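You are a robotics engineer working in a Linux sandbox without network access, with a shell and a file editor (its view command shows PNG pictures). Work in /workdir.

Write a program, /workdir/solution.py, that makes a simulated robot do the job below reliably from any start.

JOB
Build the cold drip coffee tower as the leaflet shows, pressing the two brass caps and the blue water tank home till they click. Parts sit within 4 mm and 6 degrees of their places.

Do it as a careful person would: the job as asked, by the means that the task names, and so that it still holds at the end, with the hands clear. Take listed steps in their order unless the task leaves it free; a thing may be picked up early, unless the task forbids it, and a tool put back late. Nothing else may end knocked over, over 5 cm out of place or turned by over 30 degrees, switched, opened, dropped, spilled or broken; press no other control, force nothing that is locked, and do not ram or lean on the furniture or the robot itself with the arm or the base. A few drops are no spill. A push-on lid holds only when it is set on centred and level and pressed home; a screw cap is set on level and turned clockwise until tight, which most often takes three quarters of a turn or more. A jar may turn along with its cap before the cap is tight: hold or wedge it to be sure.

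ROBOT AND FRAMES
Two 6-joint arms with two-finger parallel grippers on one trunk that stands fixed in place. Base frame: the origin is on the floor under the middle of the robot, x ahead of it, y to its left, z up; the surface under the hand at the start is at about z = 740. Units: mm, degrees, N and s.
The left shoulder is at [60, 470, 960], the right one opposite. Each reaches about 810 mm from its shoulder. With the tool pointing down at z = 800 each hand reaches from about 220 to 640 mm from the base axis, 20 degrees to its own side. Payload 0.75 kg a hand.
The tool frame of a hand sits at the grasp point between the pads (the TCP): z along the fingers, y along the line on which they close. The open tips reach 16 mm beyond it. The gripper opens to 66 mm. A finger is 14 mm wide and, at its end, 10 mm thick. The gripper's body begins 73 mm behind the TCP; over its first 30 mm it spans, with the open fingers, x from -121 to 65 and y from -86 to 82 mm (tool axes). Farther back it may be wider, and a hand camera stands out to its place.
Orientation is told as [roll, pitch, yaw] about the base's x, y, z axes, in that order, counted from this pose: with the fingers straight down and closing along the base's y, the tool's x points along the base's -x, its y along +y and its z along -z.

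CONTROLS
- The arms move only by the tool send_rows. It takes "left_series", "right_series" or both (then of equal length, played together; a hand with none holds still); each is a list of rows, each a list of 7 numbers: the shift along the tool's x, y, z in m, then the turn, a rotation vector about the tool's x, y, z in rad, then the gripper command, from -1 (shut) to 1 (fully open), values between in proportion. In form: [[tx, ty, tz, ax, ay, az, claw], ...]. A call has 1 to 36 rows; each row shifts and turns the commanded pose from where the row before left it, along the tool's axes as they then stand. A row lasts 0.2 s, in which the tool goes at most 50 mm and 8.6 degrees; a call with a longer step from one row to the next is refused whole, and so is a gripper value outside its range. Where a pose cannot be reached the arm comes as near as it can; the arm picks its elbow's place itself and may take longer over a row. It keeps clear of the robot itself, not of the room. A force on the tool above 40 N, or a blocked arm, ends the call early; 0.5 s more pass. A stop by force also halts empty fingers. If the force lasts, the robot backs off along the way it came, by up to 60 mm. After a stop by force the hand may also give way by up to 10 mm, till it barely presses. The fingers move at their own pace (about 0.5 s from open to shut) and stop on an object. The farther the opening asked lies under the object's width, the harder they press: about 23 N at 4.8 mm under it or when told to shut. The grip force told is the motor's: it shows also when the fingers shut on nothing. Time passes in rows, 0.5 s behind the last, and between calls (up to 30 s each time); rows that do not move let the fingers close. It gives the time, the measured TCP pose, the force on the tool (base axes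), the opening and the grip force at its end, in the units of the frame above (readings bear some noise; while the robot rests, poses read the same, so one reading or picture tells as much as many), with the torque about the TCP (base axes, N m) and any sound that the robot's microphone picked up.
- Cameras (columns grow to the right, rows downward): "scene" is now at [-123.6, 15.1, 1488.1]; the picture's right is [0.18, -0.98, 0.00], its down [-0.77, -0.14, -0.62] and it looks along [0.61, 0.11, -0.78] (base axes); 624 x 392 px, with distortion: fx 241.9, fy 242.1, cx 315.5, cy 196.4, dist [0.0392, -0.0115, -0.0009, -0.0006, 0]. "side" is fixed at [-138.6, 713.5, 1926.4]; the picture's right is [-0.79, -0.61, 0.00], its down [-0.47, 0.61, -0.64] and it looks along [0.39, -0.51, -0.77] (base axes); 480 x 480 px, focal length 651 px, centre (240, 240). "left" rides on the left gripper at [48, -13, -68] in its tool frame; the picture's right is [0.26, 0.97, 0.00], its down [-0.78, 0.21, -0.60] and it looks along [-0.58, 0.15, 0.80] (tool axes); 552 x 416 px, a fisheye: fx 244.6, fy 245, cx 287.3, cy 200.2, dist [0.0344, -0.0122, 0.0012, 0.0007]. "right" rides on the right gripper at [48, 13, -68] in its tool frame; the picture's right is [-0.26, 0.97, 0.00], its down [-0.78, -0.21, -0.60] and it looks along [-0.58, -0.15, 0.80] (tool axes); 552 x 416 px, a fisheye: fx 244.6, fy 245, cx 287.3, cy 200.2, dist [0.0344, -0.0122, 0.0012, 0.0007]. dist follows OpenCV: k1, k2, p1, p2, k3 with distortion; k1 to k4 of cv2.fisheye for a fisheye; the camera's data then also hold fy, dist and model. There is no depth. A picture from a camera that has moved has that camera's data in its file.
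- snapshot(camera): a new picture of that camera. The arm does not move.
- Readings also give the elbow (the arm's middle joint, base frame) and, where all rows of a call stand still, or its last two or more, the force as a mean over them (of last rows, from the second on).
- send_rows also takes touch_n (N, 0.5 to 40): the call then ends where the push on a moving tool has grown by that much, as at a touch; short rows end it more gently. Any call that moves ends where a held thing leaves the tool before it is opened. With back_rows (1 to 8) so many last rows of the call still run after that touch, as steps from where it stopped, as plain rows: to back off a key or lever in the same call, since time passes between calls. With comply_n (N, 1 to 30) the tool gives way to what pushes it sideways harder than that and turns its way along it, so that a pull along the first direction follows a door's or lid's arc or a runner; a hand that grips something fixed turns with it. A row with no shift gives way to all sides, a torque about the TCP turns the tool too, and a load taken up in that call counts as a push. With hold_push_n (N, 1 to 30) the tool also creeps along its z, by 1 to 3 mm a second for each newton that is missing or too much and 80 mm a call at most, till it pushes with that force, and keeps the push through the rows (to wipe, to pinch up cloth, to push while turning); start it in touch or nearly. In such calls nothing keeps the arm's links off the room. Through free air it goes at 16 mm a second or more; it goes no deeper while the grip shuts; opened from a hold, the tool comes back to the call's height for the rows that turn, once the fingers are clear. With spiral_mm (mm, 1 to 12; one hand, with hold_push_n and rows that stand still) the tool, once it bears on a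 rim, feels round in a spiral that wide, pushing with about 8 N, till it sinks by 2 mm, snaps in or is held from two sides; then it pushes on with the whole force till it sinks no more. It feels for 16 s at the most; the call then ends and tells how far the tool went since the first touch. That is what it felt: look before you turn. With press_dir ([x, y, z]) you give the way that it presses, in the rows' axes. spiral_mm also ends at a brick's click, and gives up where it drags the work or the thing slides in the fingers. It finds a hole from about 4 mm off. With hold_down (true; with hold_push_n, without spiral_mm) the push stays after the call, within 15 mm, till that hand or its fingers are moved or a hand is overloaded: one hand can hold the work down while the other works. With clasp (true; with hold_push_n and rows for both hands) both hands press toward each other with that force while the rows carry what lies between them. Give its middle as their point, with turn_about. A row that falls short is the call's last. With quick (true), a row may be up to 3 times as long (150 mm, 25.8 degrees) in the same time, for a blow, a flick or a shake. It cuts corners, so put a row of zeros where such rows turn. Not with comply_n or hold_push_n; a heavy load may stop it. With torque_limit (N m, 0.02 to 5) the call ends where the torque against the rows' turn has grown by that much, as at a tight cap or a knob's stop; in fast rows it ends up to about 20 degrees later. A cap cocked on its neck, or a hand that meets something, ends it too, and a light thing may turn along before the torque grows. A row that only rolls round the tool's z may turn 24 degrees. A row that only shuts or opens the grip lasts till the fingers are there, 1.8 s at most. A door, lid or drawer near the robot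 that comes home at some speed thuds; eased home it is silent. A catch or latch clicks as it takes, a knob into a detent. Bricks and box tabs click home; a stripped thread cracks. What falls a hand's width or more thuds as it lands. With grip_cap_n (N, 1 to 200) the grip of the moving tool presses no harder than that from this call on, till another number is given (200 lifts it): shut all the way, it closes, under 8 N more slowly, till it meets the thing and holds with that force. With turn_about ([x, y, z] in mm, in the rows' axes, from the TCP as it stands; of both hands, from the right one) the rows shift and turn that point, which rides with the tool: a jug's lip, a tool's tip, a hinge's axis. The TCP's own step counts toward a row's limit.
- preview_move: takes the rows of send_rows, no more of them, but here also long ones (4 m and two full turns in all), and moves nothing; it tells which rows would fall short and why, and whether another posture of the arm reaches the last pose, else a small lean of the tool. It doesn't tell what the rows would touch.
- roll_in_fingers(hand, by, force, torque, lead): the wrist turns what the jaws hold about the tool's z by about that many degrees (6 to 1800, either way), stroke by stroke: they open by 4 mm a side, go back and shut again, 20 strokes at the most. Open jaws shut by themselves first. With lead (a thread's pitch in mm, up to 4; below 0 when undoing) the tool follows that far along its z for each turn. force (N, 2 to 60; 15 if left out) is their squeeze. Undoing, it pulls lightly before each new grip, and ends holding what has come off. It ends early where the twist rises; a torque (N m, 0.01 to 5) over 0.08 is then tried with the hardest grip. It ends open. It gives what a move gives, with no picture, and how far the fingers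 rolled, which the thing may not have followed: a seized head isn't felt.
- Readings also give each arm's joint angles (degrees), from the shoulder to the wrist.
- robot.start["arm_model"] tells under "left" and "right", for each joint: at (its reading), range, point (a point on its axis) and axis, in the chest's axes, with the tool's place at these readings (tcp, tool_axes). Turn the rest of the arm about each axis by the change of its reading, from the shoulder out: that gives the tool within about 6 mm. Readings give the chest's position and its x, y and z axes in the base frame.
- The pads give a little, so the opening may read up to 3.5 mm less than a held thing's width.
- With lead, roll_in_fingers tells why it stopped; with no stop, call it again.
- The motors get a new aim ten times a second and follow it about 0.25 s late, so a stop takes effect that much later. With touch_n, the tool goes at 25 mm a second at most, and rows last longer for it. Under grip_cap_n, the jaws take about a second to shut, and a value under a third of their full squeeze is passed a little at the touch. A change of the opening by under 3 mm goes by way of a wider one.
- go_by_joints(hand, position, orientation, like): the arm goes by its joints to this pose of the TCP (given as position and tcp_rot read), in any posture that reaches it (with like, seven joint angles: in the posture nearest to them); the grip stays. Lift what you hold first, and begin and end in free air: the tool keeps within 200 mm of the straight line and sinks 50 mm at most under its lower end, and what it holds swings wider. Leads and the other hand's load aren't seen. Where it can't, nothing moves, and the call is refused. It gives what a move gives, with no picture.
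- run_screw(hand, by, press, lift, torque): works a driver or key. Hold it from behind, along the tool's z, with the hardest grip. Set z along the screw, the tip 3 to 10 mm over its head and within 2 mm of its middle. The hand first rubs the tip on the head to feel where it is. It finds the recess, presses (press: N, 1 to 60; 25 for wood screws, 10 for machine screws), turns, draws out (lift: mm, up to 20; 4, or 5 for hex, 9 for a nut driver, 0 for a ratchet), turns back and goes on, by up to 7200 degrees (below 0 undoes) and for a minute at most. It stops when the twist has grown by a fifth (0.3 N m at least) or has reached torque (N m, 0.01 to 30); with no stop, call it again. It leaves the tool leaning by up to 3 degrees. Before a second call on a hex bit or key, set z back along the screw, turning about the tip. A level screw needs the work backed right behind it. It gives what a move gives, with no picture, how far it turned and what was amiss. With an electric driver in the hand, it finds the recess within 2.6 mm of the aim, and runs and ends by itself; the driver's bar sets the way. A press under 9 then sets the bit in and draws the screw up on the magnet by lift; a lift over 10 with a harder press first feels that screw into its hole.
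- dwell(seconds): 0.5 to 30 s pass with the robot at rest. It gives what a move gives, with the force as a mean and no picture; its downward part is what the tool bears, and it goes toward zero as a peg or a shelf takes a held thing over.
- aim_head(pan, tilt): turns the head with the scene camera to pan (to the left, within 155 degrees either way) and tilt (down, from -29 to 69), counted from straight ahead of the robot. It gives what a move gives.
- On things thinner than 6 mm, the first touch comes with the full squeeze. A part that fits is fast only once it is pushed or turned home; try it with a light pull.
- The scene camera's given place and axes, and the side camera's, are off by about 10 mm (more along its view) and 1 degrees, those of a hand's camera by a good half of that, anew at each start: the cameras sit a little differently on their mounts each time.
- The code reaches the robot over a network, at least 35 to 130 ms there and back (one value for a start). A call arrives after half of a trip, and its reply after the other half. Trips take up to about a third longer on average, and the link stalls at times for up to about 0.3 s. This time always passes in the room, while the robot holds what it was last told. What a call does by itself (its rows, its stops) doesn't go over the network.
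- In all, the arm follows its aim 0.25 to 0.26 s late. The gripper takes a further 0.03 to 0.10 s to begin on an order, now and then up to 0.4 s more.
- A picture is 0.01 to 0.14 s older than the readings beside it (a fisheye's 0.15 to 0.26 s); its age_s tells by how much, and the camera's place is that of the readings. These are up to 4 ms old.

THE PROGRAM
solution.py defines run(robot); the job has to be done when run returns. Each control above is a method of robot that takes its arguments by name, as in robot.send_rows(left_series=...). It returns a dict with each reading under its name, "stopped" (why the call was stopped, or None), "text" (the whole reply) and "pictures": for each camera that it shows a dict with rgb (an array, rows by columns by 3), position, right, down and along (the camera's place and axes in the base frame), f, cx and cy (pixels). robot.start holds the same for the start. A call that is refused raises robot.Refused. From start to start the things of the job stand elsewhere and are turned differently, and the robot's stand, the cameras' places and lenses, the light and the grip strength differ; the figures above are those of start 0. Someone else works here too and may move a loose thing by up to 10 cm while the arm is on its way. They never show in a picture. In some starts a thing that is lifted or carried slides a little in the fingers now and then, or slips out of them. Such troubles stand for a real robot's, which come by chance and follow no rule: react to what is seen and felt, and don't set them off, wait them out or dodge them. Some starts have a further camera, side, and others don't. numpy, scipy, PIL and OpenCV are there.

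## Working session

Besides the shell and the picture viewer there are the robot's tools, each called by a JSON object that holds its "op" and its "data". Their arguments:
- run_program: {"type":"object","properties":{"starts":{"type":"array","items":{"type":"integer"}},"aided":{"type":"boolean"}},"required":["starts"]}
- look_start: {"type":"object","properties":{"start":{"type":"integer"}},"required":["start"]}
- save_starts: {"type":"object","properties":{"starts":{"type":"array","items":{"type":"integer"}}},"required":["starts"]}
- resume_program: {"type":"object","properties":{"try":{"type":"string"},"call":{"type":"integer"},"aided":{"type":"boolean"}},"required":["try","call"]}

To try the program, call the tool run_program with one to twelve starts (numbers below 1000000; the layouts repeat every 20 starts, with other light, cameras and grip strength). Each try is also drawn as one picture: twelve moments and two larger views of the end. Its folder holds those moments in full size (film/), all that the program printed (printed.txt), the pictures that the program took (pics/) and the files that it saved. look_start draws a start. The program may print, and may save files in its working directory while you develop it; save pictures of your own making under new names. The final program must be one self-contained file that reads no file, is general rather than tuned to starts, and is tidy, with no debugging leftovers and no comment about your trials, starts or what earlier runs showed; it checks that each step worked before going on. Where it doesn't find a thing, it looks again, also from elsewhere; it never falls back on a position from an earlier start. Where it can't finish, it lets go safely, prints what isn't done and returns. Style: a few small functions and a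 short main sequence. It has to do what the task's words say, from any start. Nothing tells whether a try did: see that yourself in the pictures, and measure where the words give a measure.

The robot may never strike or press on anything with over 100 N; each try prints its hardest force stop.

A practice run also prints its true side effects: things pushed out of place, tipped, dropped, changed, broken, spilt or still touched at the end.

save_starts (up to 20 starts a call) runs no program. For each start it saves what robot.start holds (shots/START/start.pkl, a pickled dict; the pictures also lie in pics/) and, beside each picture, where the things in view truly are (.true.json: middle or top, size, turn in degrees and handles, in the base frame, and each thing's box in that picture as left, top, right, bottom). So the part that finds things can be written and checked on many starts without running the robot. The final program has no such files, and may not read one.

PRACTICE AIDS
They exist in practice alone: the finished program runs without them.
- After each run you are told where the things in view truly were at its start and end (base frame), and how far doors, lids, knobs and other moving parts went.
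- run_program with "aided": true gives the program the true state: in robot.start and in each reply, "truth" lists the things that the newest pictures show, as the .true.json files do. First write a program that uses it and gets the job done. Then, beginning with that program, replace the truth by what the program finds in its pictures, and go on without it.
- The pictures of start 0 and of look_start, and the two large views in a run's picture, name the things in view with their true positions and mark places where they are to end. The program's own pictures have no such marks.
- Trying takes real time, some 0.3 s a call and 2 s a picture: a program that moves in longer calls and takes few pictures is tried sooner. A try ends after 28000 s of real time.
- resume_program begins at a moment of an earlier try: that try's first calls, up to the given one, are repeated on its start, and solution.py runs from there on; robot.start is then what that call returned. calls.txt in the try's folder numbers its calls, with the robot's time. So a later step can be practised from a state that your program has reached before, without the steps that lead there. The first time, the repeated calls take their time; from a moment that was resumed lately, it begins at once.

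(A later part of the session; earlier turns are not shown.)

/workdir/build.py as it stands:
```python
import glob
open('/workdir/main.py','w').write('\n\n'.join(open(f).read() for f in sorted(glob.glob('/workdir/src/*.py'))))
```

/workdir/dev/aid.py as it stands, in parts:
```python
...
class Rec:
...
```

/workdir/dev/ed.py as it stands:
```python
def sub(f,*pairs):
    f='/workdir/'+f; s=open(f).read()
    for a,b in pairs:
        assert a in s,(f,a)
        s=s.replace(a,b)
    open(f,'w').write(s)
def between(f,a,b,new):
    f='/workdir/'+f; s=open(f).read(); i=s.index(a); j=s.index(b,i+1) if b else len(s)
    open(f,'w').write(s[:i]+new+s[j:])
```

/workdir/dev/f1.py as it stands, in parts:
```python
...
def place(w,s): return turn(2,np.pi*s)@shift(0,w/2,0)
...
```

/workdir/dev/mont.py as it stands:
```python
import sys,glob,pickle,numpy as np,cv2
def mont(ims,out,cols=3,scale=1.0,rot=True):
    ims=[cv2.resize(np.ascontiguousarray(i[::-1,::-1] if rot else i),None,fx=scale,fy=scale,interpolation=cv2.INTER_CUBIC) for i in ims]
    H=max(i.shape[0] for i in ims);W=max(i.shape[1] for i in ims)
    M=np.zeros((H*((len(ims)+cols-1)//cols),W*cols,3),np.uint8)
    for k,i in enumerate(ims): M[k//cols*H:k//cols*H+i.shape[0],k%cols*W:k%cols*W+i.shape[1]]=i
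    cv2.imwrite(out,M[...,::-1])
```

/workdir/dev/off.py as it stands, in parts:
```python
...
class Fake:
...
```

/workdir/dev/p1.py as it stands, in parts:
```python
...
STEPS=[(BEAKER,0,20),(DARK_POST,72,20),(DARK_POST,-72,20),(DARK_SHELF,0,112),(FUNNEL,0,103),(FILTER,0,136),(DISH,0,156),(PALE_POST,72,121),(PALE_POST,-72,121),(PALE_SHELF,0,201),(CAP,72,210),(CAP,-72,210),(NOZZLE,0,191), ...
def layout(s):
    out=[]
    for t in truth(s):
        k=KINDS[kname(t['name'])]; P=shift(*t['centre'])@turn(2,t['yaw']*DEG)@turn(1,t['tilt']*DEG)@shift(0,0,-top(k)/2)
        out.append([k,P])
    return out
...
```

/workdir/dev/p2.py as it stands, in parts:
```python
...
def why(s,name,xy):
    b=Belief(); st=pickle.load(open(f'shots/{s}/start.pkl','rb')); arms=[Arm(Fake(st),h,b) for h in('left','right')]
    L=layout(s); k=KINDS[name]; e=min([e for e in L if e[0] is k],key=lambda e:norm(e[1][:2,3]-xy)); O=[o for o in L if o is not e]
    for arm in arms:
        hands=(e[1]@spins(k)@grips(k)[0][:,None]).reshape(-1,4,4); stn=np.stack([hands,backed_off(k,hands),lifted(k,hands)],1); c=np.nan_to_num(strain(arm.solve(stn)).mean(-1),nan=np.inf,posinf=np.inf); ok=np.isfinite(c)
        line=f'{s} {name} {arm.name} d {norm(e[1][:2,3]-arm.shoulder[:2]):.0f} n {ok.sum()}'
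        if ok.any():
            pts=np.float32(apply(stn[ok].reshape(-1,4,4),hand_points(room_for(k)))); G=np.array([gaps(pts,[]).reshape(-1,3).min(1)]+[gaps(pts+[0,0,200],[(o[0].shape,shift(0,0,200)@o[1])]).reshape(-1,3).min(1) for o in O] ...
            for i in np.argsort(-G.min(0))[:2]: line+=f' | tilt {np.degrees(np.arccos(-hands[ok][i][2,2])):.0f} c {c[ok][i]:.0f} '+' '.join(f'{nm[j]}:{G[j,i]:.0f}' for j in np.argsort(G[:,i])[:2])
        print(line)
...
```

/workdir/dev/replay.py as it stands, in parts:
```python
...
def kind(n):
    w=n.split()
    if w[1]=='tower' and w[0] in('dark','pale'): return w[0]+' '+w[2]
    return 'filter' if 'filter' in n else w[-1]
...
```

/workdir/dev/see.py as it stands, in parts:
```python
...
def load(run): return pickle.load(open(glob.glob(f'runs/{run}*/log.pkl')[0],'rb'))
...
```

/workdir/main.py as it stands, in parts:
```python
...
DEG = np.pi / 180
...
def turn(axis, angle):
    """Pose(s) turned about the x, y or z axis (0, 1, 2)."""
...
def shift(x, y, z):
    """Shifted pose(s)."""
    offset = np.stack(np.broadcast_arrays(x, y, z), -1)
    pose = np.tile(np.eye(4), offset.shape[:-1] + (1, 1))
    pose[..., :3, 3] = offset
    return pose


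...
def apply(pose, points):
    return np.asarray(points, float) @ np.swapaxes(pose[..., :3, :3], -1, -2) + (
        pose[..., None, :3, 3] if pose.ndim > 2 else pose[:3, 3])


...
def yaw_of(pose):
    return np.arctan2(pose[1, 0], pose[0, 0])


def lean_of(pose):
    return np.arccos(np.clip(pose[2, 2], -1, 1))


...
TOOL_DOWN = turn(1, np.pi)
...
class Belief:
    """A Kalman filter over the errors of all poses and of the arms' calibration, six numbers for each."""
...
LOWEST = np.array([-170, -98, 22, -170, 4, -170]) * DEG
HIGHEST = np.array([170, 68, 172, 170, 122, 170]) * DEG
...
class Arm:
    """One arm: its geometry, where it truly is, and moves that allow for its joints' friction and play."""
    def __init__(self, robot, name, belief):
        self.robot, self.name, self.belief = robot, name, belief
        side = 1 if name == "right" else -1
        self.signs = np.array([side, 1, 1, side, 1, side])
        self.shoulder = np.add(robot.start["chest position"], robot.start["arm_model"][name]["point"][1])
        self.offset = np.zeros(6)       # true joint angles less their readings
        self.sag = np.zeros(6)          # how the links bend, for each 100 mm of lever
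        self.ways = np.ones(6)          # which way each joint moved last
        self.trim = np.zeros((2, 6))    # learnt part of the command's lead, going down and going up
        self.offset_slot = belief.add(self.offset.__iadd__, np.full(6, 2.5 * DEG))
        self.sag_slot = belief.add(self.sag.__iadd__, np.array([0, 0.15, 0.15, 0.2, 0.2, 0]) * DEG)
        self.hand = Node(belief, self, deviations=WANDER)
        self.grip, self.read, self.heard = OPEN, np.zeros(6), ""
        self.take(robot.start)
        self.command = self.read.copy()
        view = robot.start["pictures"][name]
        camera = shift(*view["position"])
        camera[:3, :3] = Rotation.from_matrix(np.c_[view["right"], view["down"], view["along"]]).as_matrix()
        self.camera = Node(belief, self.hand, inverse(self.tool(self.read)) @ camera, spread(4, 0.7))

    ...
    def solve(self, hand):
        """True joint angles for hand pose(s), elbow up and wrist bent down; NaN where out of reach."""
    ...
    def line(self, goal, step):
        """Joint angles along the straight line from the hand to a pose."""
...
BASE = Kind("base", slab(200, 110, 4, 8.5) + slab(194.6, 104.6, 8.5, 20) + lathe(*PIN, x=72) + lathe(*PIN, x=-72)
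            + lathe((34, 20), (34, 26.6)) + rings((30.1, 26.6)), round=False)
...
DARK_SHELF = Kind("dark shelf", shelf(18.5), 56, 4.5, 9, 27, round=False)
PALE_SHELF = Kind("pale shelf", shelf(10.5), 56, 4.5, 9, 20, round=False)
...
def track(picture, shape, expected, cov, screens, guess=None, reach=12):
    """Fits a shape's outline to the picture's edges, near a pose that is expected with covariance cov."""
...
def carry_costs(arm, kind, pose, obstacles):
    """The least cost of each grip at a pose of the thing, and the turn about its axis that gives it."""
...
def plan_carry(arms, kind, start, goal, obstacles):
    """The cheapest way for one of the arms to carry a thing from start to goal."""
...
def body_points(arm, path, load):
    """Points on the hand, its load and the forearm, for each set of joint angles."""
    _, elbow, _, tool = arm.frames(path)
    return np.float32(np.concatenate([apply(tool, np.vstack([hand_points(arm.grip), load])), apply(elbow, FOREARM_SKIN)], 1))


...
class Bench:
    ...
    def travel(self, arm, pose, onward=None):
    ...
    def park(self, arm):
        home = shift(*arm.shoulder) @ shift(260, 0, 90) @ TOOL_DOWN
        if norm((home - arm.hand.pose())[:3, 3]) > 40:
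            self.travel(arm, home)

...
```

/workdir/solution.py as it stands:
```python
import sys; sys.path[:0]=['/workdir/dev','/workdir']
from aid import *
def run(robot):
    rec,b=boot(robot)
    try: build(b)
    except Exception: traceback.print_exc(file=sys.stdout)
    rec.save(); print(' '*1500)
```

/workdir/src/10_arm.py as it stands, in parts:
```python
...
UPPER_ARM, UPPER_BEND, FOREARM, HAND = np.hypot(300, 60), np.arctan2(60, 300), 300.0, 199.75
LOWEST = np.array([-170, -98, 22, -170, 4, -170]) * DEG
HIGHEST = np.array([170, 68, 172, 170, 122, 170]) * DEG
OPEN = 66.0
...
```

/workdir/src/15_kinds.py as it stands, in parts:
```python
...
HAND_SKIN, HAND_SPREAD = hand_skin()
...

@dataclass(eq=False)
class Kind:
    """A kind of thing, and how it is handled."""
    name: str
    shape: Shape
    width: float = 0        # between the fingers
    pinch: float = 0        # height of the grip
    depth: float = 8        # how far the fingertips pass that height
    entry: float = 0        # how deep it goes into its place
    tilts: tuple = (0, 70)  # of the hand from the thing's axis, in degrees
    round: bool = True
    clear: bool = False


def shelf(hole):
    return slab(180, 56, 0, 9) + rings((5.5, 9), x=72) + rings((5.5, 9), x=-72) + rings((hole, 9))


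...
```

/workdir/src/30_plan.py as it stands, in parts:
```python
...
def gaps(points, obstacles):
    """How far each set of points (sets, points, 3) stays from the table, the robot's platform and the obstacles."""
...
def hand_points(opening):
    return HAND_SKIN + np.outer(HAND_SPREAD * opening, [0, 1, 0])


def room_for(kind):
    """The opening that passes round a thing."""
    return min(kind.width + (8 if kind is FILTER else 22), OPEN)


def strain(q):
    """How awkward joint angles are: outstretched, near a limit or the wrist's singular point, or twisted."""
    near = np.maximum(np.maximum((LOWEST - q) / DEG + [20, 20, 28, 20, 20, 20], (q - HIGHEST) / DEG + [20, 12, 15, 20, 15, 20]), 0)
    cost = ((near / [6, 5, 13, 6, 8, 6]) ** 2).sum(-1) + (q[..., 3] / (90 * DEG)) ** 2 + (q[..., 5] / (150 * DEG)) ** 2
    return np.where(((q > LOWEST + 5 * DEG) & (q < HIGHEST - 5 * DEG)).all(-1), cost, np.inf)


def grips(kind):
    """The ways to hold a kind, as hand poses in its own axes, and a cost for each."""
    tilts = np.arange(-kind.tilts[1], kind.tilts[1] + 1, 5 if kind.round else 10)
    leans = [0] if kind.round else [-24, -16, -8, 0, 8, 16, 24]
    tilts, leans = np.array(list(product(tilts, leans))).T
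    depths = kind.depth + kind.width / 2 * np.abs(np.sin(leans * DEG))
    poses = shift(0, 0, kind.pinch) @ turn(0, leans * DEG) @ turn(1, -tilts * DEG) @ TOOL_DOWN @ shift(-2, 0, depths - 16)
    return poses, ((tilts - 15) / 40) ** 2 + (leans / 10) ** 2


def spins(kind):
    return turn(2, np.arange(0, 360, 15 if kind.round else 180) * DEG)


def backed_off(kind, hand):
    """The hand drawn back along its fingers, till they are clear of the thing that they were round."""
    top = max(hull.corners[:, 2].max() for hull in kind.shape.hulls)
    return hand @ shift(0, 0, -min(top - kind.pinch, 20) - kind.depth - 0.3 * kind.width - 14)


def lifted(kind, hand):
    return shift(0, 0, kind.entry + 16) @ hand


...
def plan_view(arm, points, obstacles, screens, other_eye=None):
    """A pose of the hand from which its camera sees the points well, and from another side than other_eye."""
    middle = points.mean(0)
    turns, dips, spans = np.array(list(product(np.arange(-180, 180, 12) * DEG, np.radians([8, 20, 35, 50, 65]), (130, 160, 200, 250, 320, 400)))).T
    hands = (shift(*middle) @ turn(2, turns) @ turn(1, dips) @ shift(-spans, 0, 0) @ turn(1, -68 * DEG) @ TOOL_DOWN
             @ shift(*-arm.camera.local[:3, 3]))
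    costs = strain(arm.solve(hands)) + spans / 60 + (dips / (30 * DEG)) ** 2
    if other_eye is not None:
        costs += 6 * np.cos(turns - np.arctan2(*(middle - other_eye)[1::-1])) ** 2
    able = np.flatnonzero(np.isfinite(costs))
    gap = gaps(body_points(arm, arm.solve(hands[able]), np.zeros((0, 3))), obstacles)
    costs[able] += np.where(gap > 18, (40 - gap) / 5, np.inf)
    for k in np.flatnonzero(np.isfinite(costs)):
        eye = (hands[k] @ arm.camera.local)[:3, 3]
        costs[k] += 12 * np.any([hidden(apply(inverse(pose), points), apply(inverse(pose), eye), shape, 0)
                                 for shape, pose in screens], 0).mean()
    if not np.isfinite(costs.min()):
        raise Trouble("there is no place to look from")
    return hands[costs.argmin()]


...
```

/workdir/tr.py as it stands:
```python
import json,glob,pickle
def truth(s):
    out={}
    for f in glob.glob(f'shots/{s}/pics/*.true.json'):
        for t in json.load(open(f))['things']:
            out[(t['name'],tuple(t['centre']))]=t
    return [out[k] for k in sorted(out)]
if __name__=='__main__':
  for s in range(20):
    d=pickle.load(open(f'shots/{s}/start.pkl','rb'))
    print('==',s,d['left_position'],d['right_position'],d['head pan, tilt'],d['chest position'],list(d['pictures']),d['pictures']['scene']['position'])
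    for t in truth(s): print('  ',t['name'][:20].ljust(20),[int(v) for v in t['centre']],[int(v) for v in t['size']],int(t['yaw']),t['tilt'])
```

```bash
cd /workdir; python3 - <<'E'
import sys; sys.path[:0]=['dev']
from ed import *
between('src/30_plan.py','def backed_off(','@dataclass','''def raised(kind, hand):
    """The hand lifted till its open fingers are clear of the thing, or the held thing is clear of its place."""
    return shift(0, 0, max(min(kind.height - kind.pinch, 20) + kind.depth, kind.entry) + 18) @ hand


def visit_costs(arm, kind, hands, obstacles):
    """What it costs to take or leave a thing with the hand at each pose: infinite where it can't be done."""
    stations = np.stack([hands, raised(kind, hands)], -3)
    q = arm.solve(stations)
    costs = strain(q).mean(-1) + (np.ptp(q[..., 3], axis=-1) / (20 * DEG)) ** 2
    costs = np.where(np.isnan(costs), np.inf, costs)
    able = np.isfinite(costs)
    if able.any():
        points = np.float32(apply(stations[able].reshape(-1, 4, 4), hand_points(room_for(kind))))
        tips = HAND_SKIN[:, 2] > -20
        gap = np.minimum(gaps(points[:, tips], obstacles) + 4, gaps(points[:, ~tips], obstacles)).reshape(-1, 2).min(1)
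        costs[able] += np.where(gap > 4, (np.maximum(20 - gap, 0) / 7) ** 2, np.inf)
    return costs


''')
sub('src/30_plan.py',("5 if kind.round else 10)","3 if kind.round else 7)"),("np.arange(0, 360, 15 if","np.arange(0, 360, 10 if"),("q > LOWEST + 5 * DEG) & (q < HIGHEST - 5 * DEG","q > LOWEST + 4 * DEG) & (q < HIGHEST - 4 * DEG"))
sub('src/15_kinds.py',("    clear: bool = False\n","""    clear: bool = False

    @property
    def height(self):
        return max(hull.corners[:, 2].max() for hull in self.shape.hulls)
"""))
sub('dev/p2.py',("hands,backed_off(k,hands),lifted(k,hands)","hands,raised(k,hands)"),("reshape(-1,3)","reshape(-1,2)"))
E
python3 build.py; (python3 dev/p1.py 0 3 4 5 7 11 > v/p1a.txt 2>&1 &  python3 dev/p1.py 12 14 16 17 18 19 > v/p1b.txt 2>&1; wait); cat v/p1a.txt v/p1b.txt; python3 dev/p2.py
```

```text
0  38
3  48
4  dost:inf>R2 dish:inf>Rinf!!(take inf/inf now, inf/8 early, put 2/1)[634. -44.] post:inf>R2 100
5  bker:inf>R10 dost:inf>R1 fter:inf>R0 post:inf>R0 llid:inf>R1 135
7  fter:inf>R0 64
11  dish:inf>Rinf!!(take inf/inf now, inf/inf early, put 2/1)[592. -13.] 27
12  bker:inf>Rinf!!(take inf/inf now, inf/inf early, put 0/0)[665.  59.] 57
14  pelf:inf>Rinf!!(take inf/1 now, inf/1 early, put 0/1)[ 572. -359.] 56
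16  45
17  dost:inf>R0 fter:inf>R0 post:inf>Rinf!!(take inf/inf now, inf/inf early, put inf/0)[708.  76.] ccap:inf>Rinf!!(take inf/inf now, inf/inf early, put inf/4)[604.   5.] llid:inf>R2 71
18  ccap:15>R21 71
19  dost:inf>R0 fnel:inf>Rinf!!(take inf/inf now, inf/inf early, put 0/0)[637.   6.] fter:inf>R0 83
4 dish left d 771 n 0
4 dish right d 715 n 7 | tilt 50 c 4 table:4 base:6 | tilt 53 c 5 base:1 table:4
5 beaker left d 734 n 9 | tilt 56 c 4 pale post:6 dish:35 | tilt 56 c 4 pale post:4 dish:32
5 beaker right d 763 n 0
7 dish left d 708 n 31 | tilt 46 c 3 beaker:-7 table:-6 | tilt 47 c 2 beaker:-9 table:4
7 dish right d 785 n 0
11 dish left d 719 n 0
11 dish right d 701 n 60 | tilt 44 c 1 base:1 table:4 | tilt 44 c 1 base:-1 beaker:3
12 beaker left d 731 n 21 | tilt 56 c 3 funnel:3 lid:35 | tilt 53 c 2 funnel:2 pale post:24
12 beaker right d 804 n 0
16 filter left d 683 n 5 | tilt 30 c 2 pale post:5 pale post:12 | tilt 30 c 1 pale post:3 pale post:14
16 filter right d 898 n 0
16 dish left d 682 n 123 | tilt 32 c 1 table:4 pale post:5 | tilt 35 c 1 pale post:1 table:4
16 dish right d 752 n 0
17 pale post left d 758 n 0
17 pale post right d 847 n 0
17 cap left d 716 n 0
17 cap right d 722 n 0
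19 funnel left d 740 n 0
19 funnel right d 748 n 0
```

```bash
cd /workdir; cat > dev/p3.py <<'E'
from p1 import *
import main
main.LOWEST[:]=-9; main.HIGHEST[:]=9
for s in range(20):
    b=Belief(); st=pickle.load(open(f'shots/{s}/start.pkl','rb')); arms=[Arm(Fake(st),h,b) for h in('left','right')]
    if s<2: print([a.shoulder for a in arms])
    for k,P in layout(s):
        if not k.round or lean_of(P)>.2: continue
        arm=min(arms,key=lambda a:norm(a.shoulder[:2]-P[:2,3])); d=P[:2,3]-arm.shoulder[:2]; T=np.arange(0,80)
        hands=shift(*P[:3,3])@turn(2,np.arctan2(d[1],d[0]))@shift(0,0,k.pinch)@turn(1,-T*DEG)@TOOL_DOWN@shift(-2,0,k.depth-16); q=arm.solve(hands)/DEG
        q[np.abs(q[:,3])>90]=np.nan
        if np.isnan(q).all(): print(s,k.name,'out',norm(d)); continue
        i=np.nanargmin(q[:,1])
        if q[i,1]>58: print(s,k.name,round(norm(d)),'tilt',T[i],q[i,[1,2,4]].round(),'at q5=10:',q[np.nanargmin(abs(q[:,4]-10)),1].round(1))
E
python3 dev/p3.py; python3 - <<'E'
import pickle,glob
print([pickle.load(open(f'/workdir/shots/{s}/start.pkl','rb'))['chest position'] for s in range(0,20,3)])
E
```

```text
[array([ 60. , 470.3, 959.9]), array([  60. , -469.7,  959.9])]
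0 pale post 727 tilt 60 [59. 59.  1.] at q5=10: 59.9
[array([ 60.3, 470.2, 960. ]), array([  60.3, -469.8,  960. ])]
4 dish 715 tilt 55 [63. 61.  1.] at q5=10: 63.7
5 beaker 734 tilt 60 [63. 56.  1.] at q5=10: 63.5
7 dish 708 tilt 54 [62. 63.  1.] at q5=10: 62.4
11 dish 701 tilt 53 [61. 65.  1.] at q5=10: 61.2
12 beaker 731 tilt 60 [62. 57.  0.] at q5=10: 63.1
15 dish 688 tilt 52 [58. 69.  0.] at q5=10: 58.8
17 cap 716 tilt 55 [64. 60.  1.] at q5=10: 64.1
17 pale post 758 tilt 65 [67. 47.  1.] at q5=10: 67.9
18 pale post 720 tilt 59 [58. 62.  1.] at q5=10: 58.5
19 funnel 740 tilt 61 [65. 53.  0.] at q5=10: 66.0
[[-0.0, 0.3, 959.9], [0.1, 0.0, 960.0], [-0.2, -0.0, 960.1], [-0.1, 0.2, 960.0], [0.0, -0.2, 960.1], [0.0, -0.0, 960.1], [-0.2, -0.0, 959.9]]
```

```bash
cd /workdir; grep -h "^left \[\|^right \[" runs/01[4-8]*/printed.txt | sort -u; python3 - <<'E'
import sys; sys.path[:0]=['dev']
from ed import *
sub('src/10_arm.py',("[-170, -98, 22, -170, 4, -170]","[-170, -98, 22, -172, 4, -172]"),("[170, 68, 172, 170, 122, 170]","[170, 70, 172, 172, 122, 172]"))
between('src/30_plan.py','def strain(','def grips','''def strain(q):
    """How awkward joint angles are: outstretched, near a limit or the wrist's singular point, or twisted."""
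    spare = np.minimum((q - LOWEST) / DEG - [4, 4, 3, 4, 3, 4], (HIGHEST - q) / DEG - [4, 0.8, 4, 4, 4, 4])
    near = np.maximum(1 - spare / [16, 10, 24, 16, 16, 16], 0)
    cost = 5 * (near ** 2).sum(-1) + (q[..., 3] / (90 * DEG)) ** 2 + (q[..., 5] / (150 * DEG)) ** 2
    return np.where((spare > 0).all(-1), cost, np.inf)


''')
sub('src/30_plan.py',("costs = strain(q).mean(-1)","costs = strain(q - arm.offset).mean(-1)"),("strain(arm.solve(hands)) +","strain(arm.solve(hands) - arm.offset) +"))
E
python3 build.py; (python3 dev/p1.py 4 11 12 > v/p1a.txt 2>&1 &  python3 dev/p1.py 14 17 19 > v/p1b.txt 2>&1; wait); cat v/p1a.txt v/p1b.txt; python3 dev/p2.py | grep -v "n 0"
```

```text
left [ 0.2 -1.1  1.2 -1.4 -1.1 -4. ]
left [ 0.4 -1.   0.9 -1.6 -1.  -3.8]
left [ 1.6 -0.7  0.1 -5.1  0.5  0.8]
left [-0.1 -0.2 -0.  -0.   0.3  1.4]
left [-0.7 -1.2  1.1  1.1 -1.3 -1.2]
left [-1.9 -0.4  0.5  4.2 -1.4  1.6]
left [-2.  -0.5  0.7  4.1 -1.6  1.6]
left [-2.  -1.   1.   4.3 -2.3  1.7]
left [-2.  -1.1  1.1  4.3 -2.   1.6]
right [ 0.  -0.  -0.5 -0.4  1.2  2.6]
right [ 0.8 -0.2 -0.2 -1.3 -0.6  0. ]
right [ 0.9 -0.5  0.8 -1.4 -1.4  0.5]
right [ 0.9 -0.9  1.3 -1.4 -1.8  0.1]
right [ 1.1 -0.9  1.3 -1.5 -1.9  0. ]
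right [-0.   0.5 -1.1 -0.4  1.7  2.6]
right [-0.1  0.1 -0.7 -0.2  1.4  2.7]
right [-0.2 -1.  -0.   1.3 -0.3  4.2]
right [-0.4  0.6 -1.   0.8  1.7 -1.7]
right [-2.1  0.2 -0.8  4.3  2.4 -1.1]
4  dost:inf>R2 post:inf>R2 116
11  dish:inf>Rinf!!(take inf/inf now, 6/6 early, put 2/1)[592. -13.] 52
12  55
14  pelf:inf>Rinf!!(take inf/1 now, inf/1 early, put 0/1)[ 572. -359.] 57
17  dost:inf>R0 fter:inf>R0 post:inf>R7 ccap:inf>R20 llid:inf>R2 136
19  fter:inf>R0 48
4 dish right d 715 n 82 | tilt 53 c 3 table:4 base:9 | tilt 38 c 4 table:4 base:13
5 beaker left d 734 n 72 | tilt 44 c 5 pale post:21 table:40 | tilt 56 c 4 pale post:20 dish:32
7 dish left d 708 n 111 | tilt 35 c 5 beaker:1 table:4 | tilt 37 c 6 beaker:0 table:3
11 dish left d 719 n 77 | tilt 41 c 3 table:4 base:9 | tilt 41 c 4 table:4 base:6
11 dish right d 701 n 134 | tilt 35 c 3 table:4 base:8 | tilt 38 c 1 base:2 table:4
12 beaker left d 731 n 76 | tilt 53 c 2 funnel:9 pale post:27 | tilt 50 c 3 funnel:9 pale post:32
16 filter left d 683 n 21 | tilt 30 c 5 pale post:11 pale post:16 | tilt 30 c 2 pale post:9 table:18
16 dish left d 682 n 203 | tilt 26 c 5 table:4 pale post:10 | tilt 29 c 2 table:4 pale post:7
17 pale post left d 758 n 21 | tilt 67 c 5 pale post:-7 dark post:-6 | tilt 64 c 5 pale post:-8 dark post:-6
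17 cap left d 716 n 81 | tilt 41 c 3 table:1 funnel:40 | tilt 41 c 3 table:1 pale post:29
17 cap right d 722 n 61 | tilt 44 c 4 table:1 base:8 | tilt 47 c 2 table:1 base:6
19 funnel left d 740 n 47 | tilt 55 c 5 pale post:-3 table:-1 | tilt 49 c 8 pale post:-4 pale post:4
19 funnel right d 748 n 17 | tilt 56 c 4 pale post:22 base:32 | tilt 62 c 7 table:22 pale post:22
```

```bash
cd /workdir; cat > dev/p4.py <<'E'
from p1 import *
import main
for s in range(20):
    b=Belief(); st=pickle.load(open(f'shots/{s}/start.pkl','rb')); arms=[Arm(Fake(st),h,b) for h in('left','right')]
    L=layout(s); base=[P for k,P in L if k is BASE][0]; line=f'{s} base {base[:2,3]} {yaw_of(base)/DEG:.0f}'
    for k,z in((DARK_SHELF,112),(PALE_SHELF,201)):
        P=[P for q,P in L if q is k][0]; tower=[(q.shape,base@shift(x,0,h)) for q,x,h in STEPS[:STEPS.index((k,0,z))]]
        O=[(q.shape,Q) for q,Q in L if Q is not P and not(k is PALE_SHELF and q is DARK_SHELF)]+tower
        r=plan_carry(arms,k,P,base@shift(0,0,z),O); line+=f' | {P[:2,3]} {yaw_of(P)/DEG:.0f} cost {r.cost:.1f}'
        if r.arm: line+=f' {r.arm.name} z {r.grip[:3,2]}'
        if s==14 and k is PALE_SHELF:
            for Q in(P,base@shift(0,0,z)): print(carry_costs(arms[1],k,Q,O)[0].reshape(-1,7).T.round(0))
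    print(line)
E
python3 dev/p4.py
```

```text
0 base [426. -60.] -90 | [ 504. -348.] -90 cost 1.5 right z [-0.  0. -1.] | [ 594. -349.] -90 cost 1.7 right z [-0.1  0.  -1. ]
1 base [369.  48.] -89 | [ 472. -329.] -85 cost 2.0 right z [-0.2  0.  -1. ] | [ 562. -321.] -85 cost 2.3 right z [-0.4  0.  -0.9]
2 base [536. -26.] 87 | [ 480. -346.] -87 cost 4.7 right z [ 0.6 -0.  -0.8] | [ 570. -341.] -87 cost 5.1 right z [-0.7  0.  -0.7]
3 base [431. -85.] 108 | [ 469. -317.] -96 cost 1.5 right z [-0.  0. -1.] | [ 558. -326.] -96 cost 1.7 right z [-0.  0. -1.]
4 base [ 452. -145.] -23 | [ 498. -365.] -97 cost 1.5 right z [-0.  0. -1.] | [ 588. -376.] -97 cost 1.5 right z [-0.  0. -1.]
5 base [ 481. -160.] 177 | [ 496. -399.] -79 cost 1.6 right z [ 0.  0. -1.] | [ 585. -381.] -79 cost 1.6 right z [ 0.  0. -1.]
6 base [428. -21.] -85 | [ 489. -366.] -96 cost 1.8 right z [-0.1  0.  -1. ] | [ 578. -375.] -96 cost 2.1 right z [-0.4  0.  -0.9]
7 base [ 457. -102.] -162 | [ 496. -371.] -92 cost 1.4 right z [-0.  0. -1.] | [ 586. -374.] -92 cost 1.6 right z [-0.1  0.  -1. ]
8 base [ 420. -103.] 82 | [ 485. -367.] -96 cost 1.4 right z [-0.  0. -1.] | [ 575. -376.] -96 cost 1.4 right z [-0.  0. -1.]
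9 base [473. -77.] -179 | [ 457. -480.] -97 cost 1.8 right z [-0.1  0.  -1. ] | [ 546. -490.] -97 cost 2.1 right z [-0.2  0.  -1. ]
10 base [384. -84.] 34 | [ 503. -358.] -89 cost 1.4 right z [-0.  0. -1.] | [ 593. -357.] -89 cost 1.4 right z [-0.  0. -1.]
11 base [431. -59.] 176 | [ 538. -414.] -90 cost 1.6 right z [-0.  0. -1.] | [ 628. -415.] -90 cost 1.9 right z [-0.2  0.  -1. ]
12 base [400.  14.] -130 | [ 503. -321.] -95 cost 1.7 right z [-0.2  0.  -1. ] | [ 593. -329.] -95 cost 1.9 right z [-0.4  0.  -0.9]
13 base [426. -82.] -10 | [ 504. -398.] -97 cost 1.5 right z [-0.  0. -1.] | [ 593. -409.] -97 cost 1.7 right z [-0.  0. -1.]
[[inf inf inf inf inf inf inf inf inf inf inf inf inf inf inf inf inf inf inf inf inf]
 [inf inf inf inf inf inf inf inf inf inf inf inf inf inf inf inf inf inf inf inf inf]
 [inf inf inf inf inf inf inf inf inf inf inf inf inf inf inf inf inf inf inf inf inf]
 [inf inf inf inf  3.  2.  2.  2.  2.  2.  1.  2.  2.  2.  2.  2.  2.  2.  5. inf inf]
 [inf inf inf inf inf inf inf inf inf inf inf inf inf inf inf inf inf inf inf inf inf]
 [inf inf inf inf inf inf inf inf inf inf inf inf inf inf inf inf inf inf inf inf inf]
 [inf inf inf inf inf inf inf inf inf inf inf inf inf inf inf inf inf inf inf inf inf]]
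[[inf inf inf  5.  5. inf inf inf inf inf  5. inf inf inf  6.  6. inf inf inf inf inf]
 [inf inf  4.  2.  2.  2.  3.  3.  2.  2.  2.  2.  2.  2.  3.  3.  5. inf inf inf inf]
 [ 7. inf  4.  1.  1.  1.  1.  1.  1.  1.  1.  1.  1.  1.  1.  2.  5.  8.  8. inf inf]
 [inf inf inf inf inf inf inf inf inf inf inf inf inf inf inf inf inf inf inf inf inf]
 [inf  9.  5.  3.  2.  2.  1.  1.  1.  1.  1.  1.  1.  1.  1.  2.  3.  6.  7. inf inf]
 [inf inf  3.  2.  2.  2.  3.  3.  2.  2.  2.  2.  2.  2.  2.  3.  5. inf inf inf inf]
 [inf inf  4.  5.  5. inf inf inf inf inf  5. inf inf inf  6.  6.  5.  6. inf inf inf]]
14 base [422. -30.] 142 | [ 482. -367.] -84 cost 2.3 right z [-0.  0. -1.] | [ 572. -359.] -84 cost inf
15 base [ 476. -115.] -89 | [ 489. -374.] -91 cost 1.5 right z [-0.  0. -1.] | [ 579. -376.] -91 cost 1.8 right z [-0.1  0.  -1. ]
16 base [366.  -6.] 106 | [ 493. -334.] -69 cost 1.6 right z [ 0.  0. -1.] | [ 578. -303.] -69 cost 2.0 right z [ 0.2  0.  -1. ]
17 base [ 500. -135.] -180 | [ 497. -353.] -91 cost 1.4 right z [-0.  0. -1.] | [ 587. -354.] -91 cost 1.7 right z [-0.1  0.  -1. ]
18 base [446. -71.] 14 | [ 490. -395.] -87 cost 1.5 right z [-0.  0. -1.] | [ 580. -390.] -87 cost 1.8 right z [-0.1  0.  -1. ]
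19 base [ 444. -105.] -89 | [ 476. -368.] -90 cost 1.5 right z [-0.  0. -1.] | [ 566. -368.] -90 cost 1.6 right z [-0.  0. -1.]
```

```bash
cd /workdir
python3 - <<'E'
import sys,pickle,cv2,numpy as np; sys.path[:0]=['dev']
from mont import mont
ims=[]
for s in range(20):
    d=pickle.load(open(f'shots/{s}/start.pkl','rb'))['pictures']['scene']; R=np.array([d['right'],d['down'],d['along']])
    X,Y=np.meshgrid(np.arange(950,200,-4.),np.arange(600,-750,-4.),indexing='ij'); P=(np.stack([X,Y,0*X+740],-1)-d['position'])@R.T
    uv=cv2.projectPoints(P.reshape(-1,3),np.zeros(3),np.zeros(3),np.array([[d['f'],0,d['cx']],[0,d['fy'],d['cy']],[0,0,1]]),np.array(d['dist']))[0].reshape(*X.shape,2)
    im=cv2.remap(d['rgb'],np.float32(uv),None,cv2.INTER_CUBIC); cv2.putText(im,str(s),(2,14),0,.5,(255,255,0))
    for x in(650,): cv2.line(im,(200,(950-x)//4),(999,(950-x)//4),(255,0,0))
    ims.append(im)
mont(ims,'v/a.png',4,rot=False)
E
```

```text
(no output)
```

View /workdir/v/a.png

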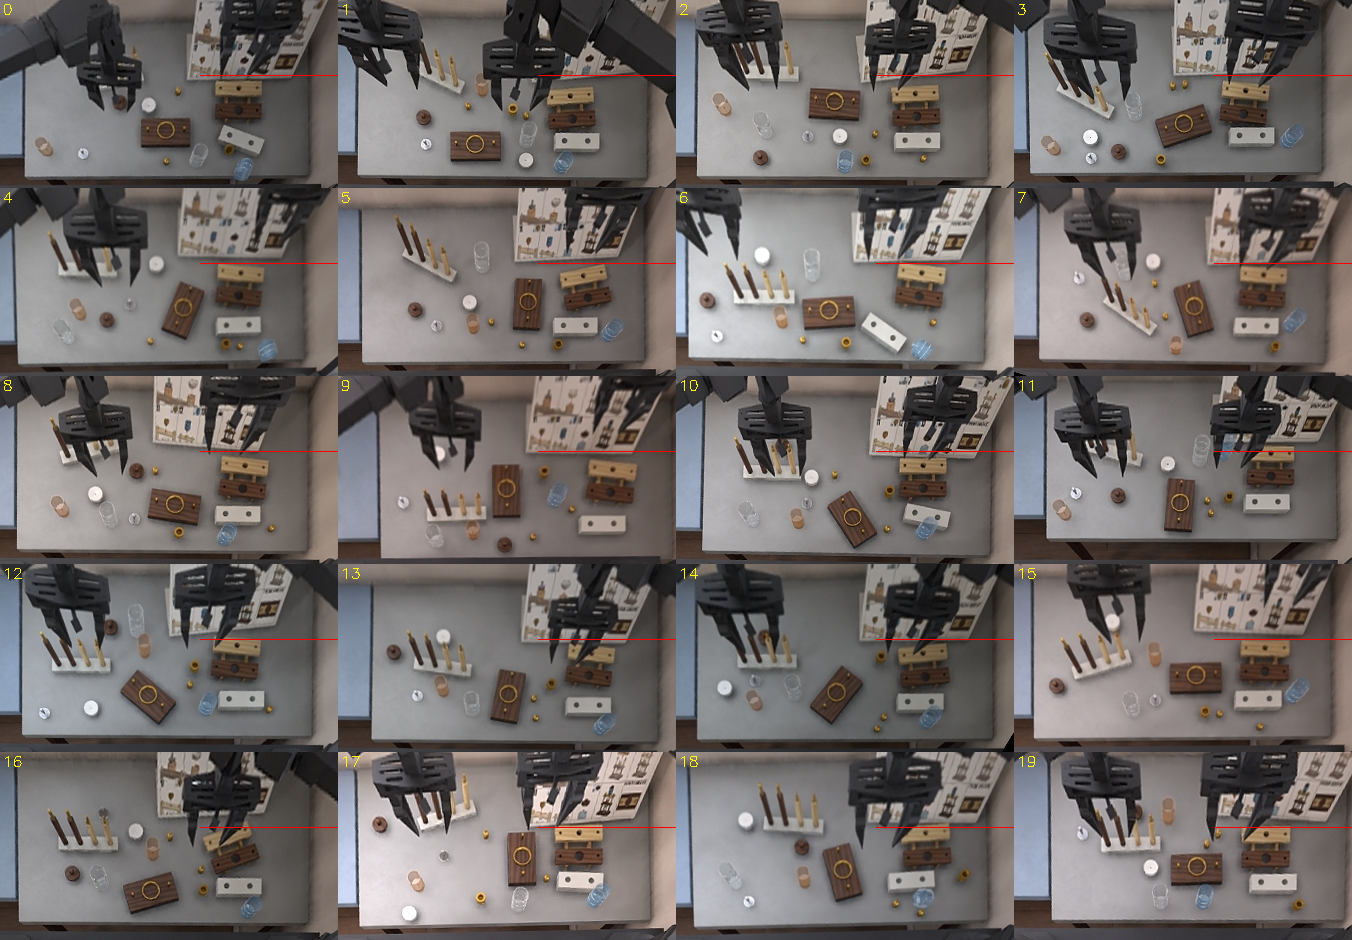

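```bash
cd /workdir
cat > dev/s_survey.py <<'E'
import sys; sys.path[:0]=['/workdir/dev','/workdir']
from aid import *
def run(robot):
    rec=Rec(robot); b=Bench(rec); shots=[]
    for arm in b.arms: b.park(arm)
    for arm in b.arms:
        s=1 if arm.name=='left' else -1
        for x,y,z,tilt,az in((320,400,970,-15,-10),(480,440,970,5,0),(560,300,980,15,-15),(450,250,970,-10,-25),(540,90,970,25,-35),(430,60,970,0,-45),(300,130,970,-15,-35),(320,130,950,45,-60)):
            b.travel(arm,shift(x,s*y,z)@turn(2,s*az*DEG)@turn(1,-tilt*DEG)@TOOL_DOWN); rec.snapshot(camera=arm.name)
            shots.append(dict(h=arm.name,read=arm.read,ways=arm.ways,data=rec.pic,truth=rec.truth,opening=arm.opening))
        b.park(arm)
    print(list(rec.last)); pickle.dump(dict(start=dict(robot.start),shots=shots),open('survey.pkl','wb'))
E
cp dev/s_survey.py solution.py; python3 - <<'E'
import sys; sys.path[:0]=['dev']
from off import *
b=Belief(); st=pickle.load(open(f'shots/1/start.pkl','rb')); arm=Arm(Fake(st),'left',b)
for x,y,z,tilt,az in((320,400,970,-15,-10),(480,440,970,5,0),(560,300,980,15,-15),(450,250,970,-10,-25),(540,90,970,25,-35),(430,60,970,0,-45),(300,130,970,-15,-35),(320,130,950,45,-60)):
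    q=arm.solve(shift(x,y,z)@turn(2,az*DEG)@turn(1,-tilt*DEG)@TOOL_DOWN); print(q/DEG, body_points(arm,q[None],np.zeros((0,3)))[0,:,2].min())
E
```

```text
[-14.3   -4.19 113.79  -1.12  85.36  -4.06] 952.99225
[-4.29 10.37 94.17  0.4  70.48 -4.41] 953.36365
[-19.22  24.37  72.44   1.18  68.23  -4.51] 962.4746
[-29.15  25.79  71.36  -0.72  92.83  -4.12] 953.2012
[-38.94  36.91  55.54   1.88  62.61  -4.44] 952.1181
[-47.97  45.15  37.06   0.    97.8   -2.97] 954.0
[-52.67  22.36  77.56  -4.52  94.39 -17.45] 952.99225
[-49.05  -3.33 128.25 -36.37  13.09  43.45] 933.0294
```

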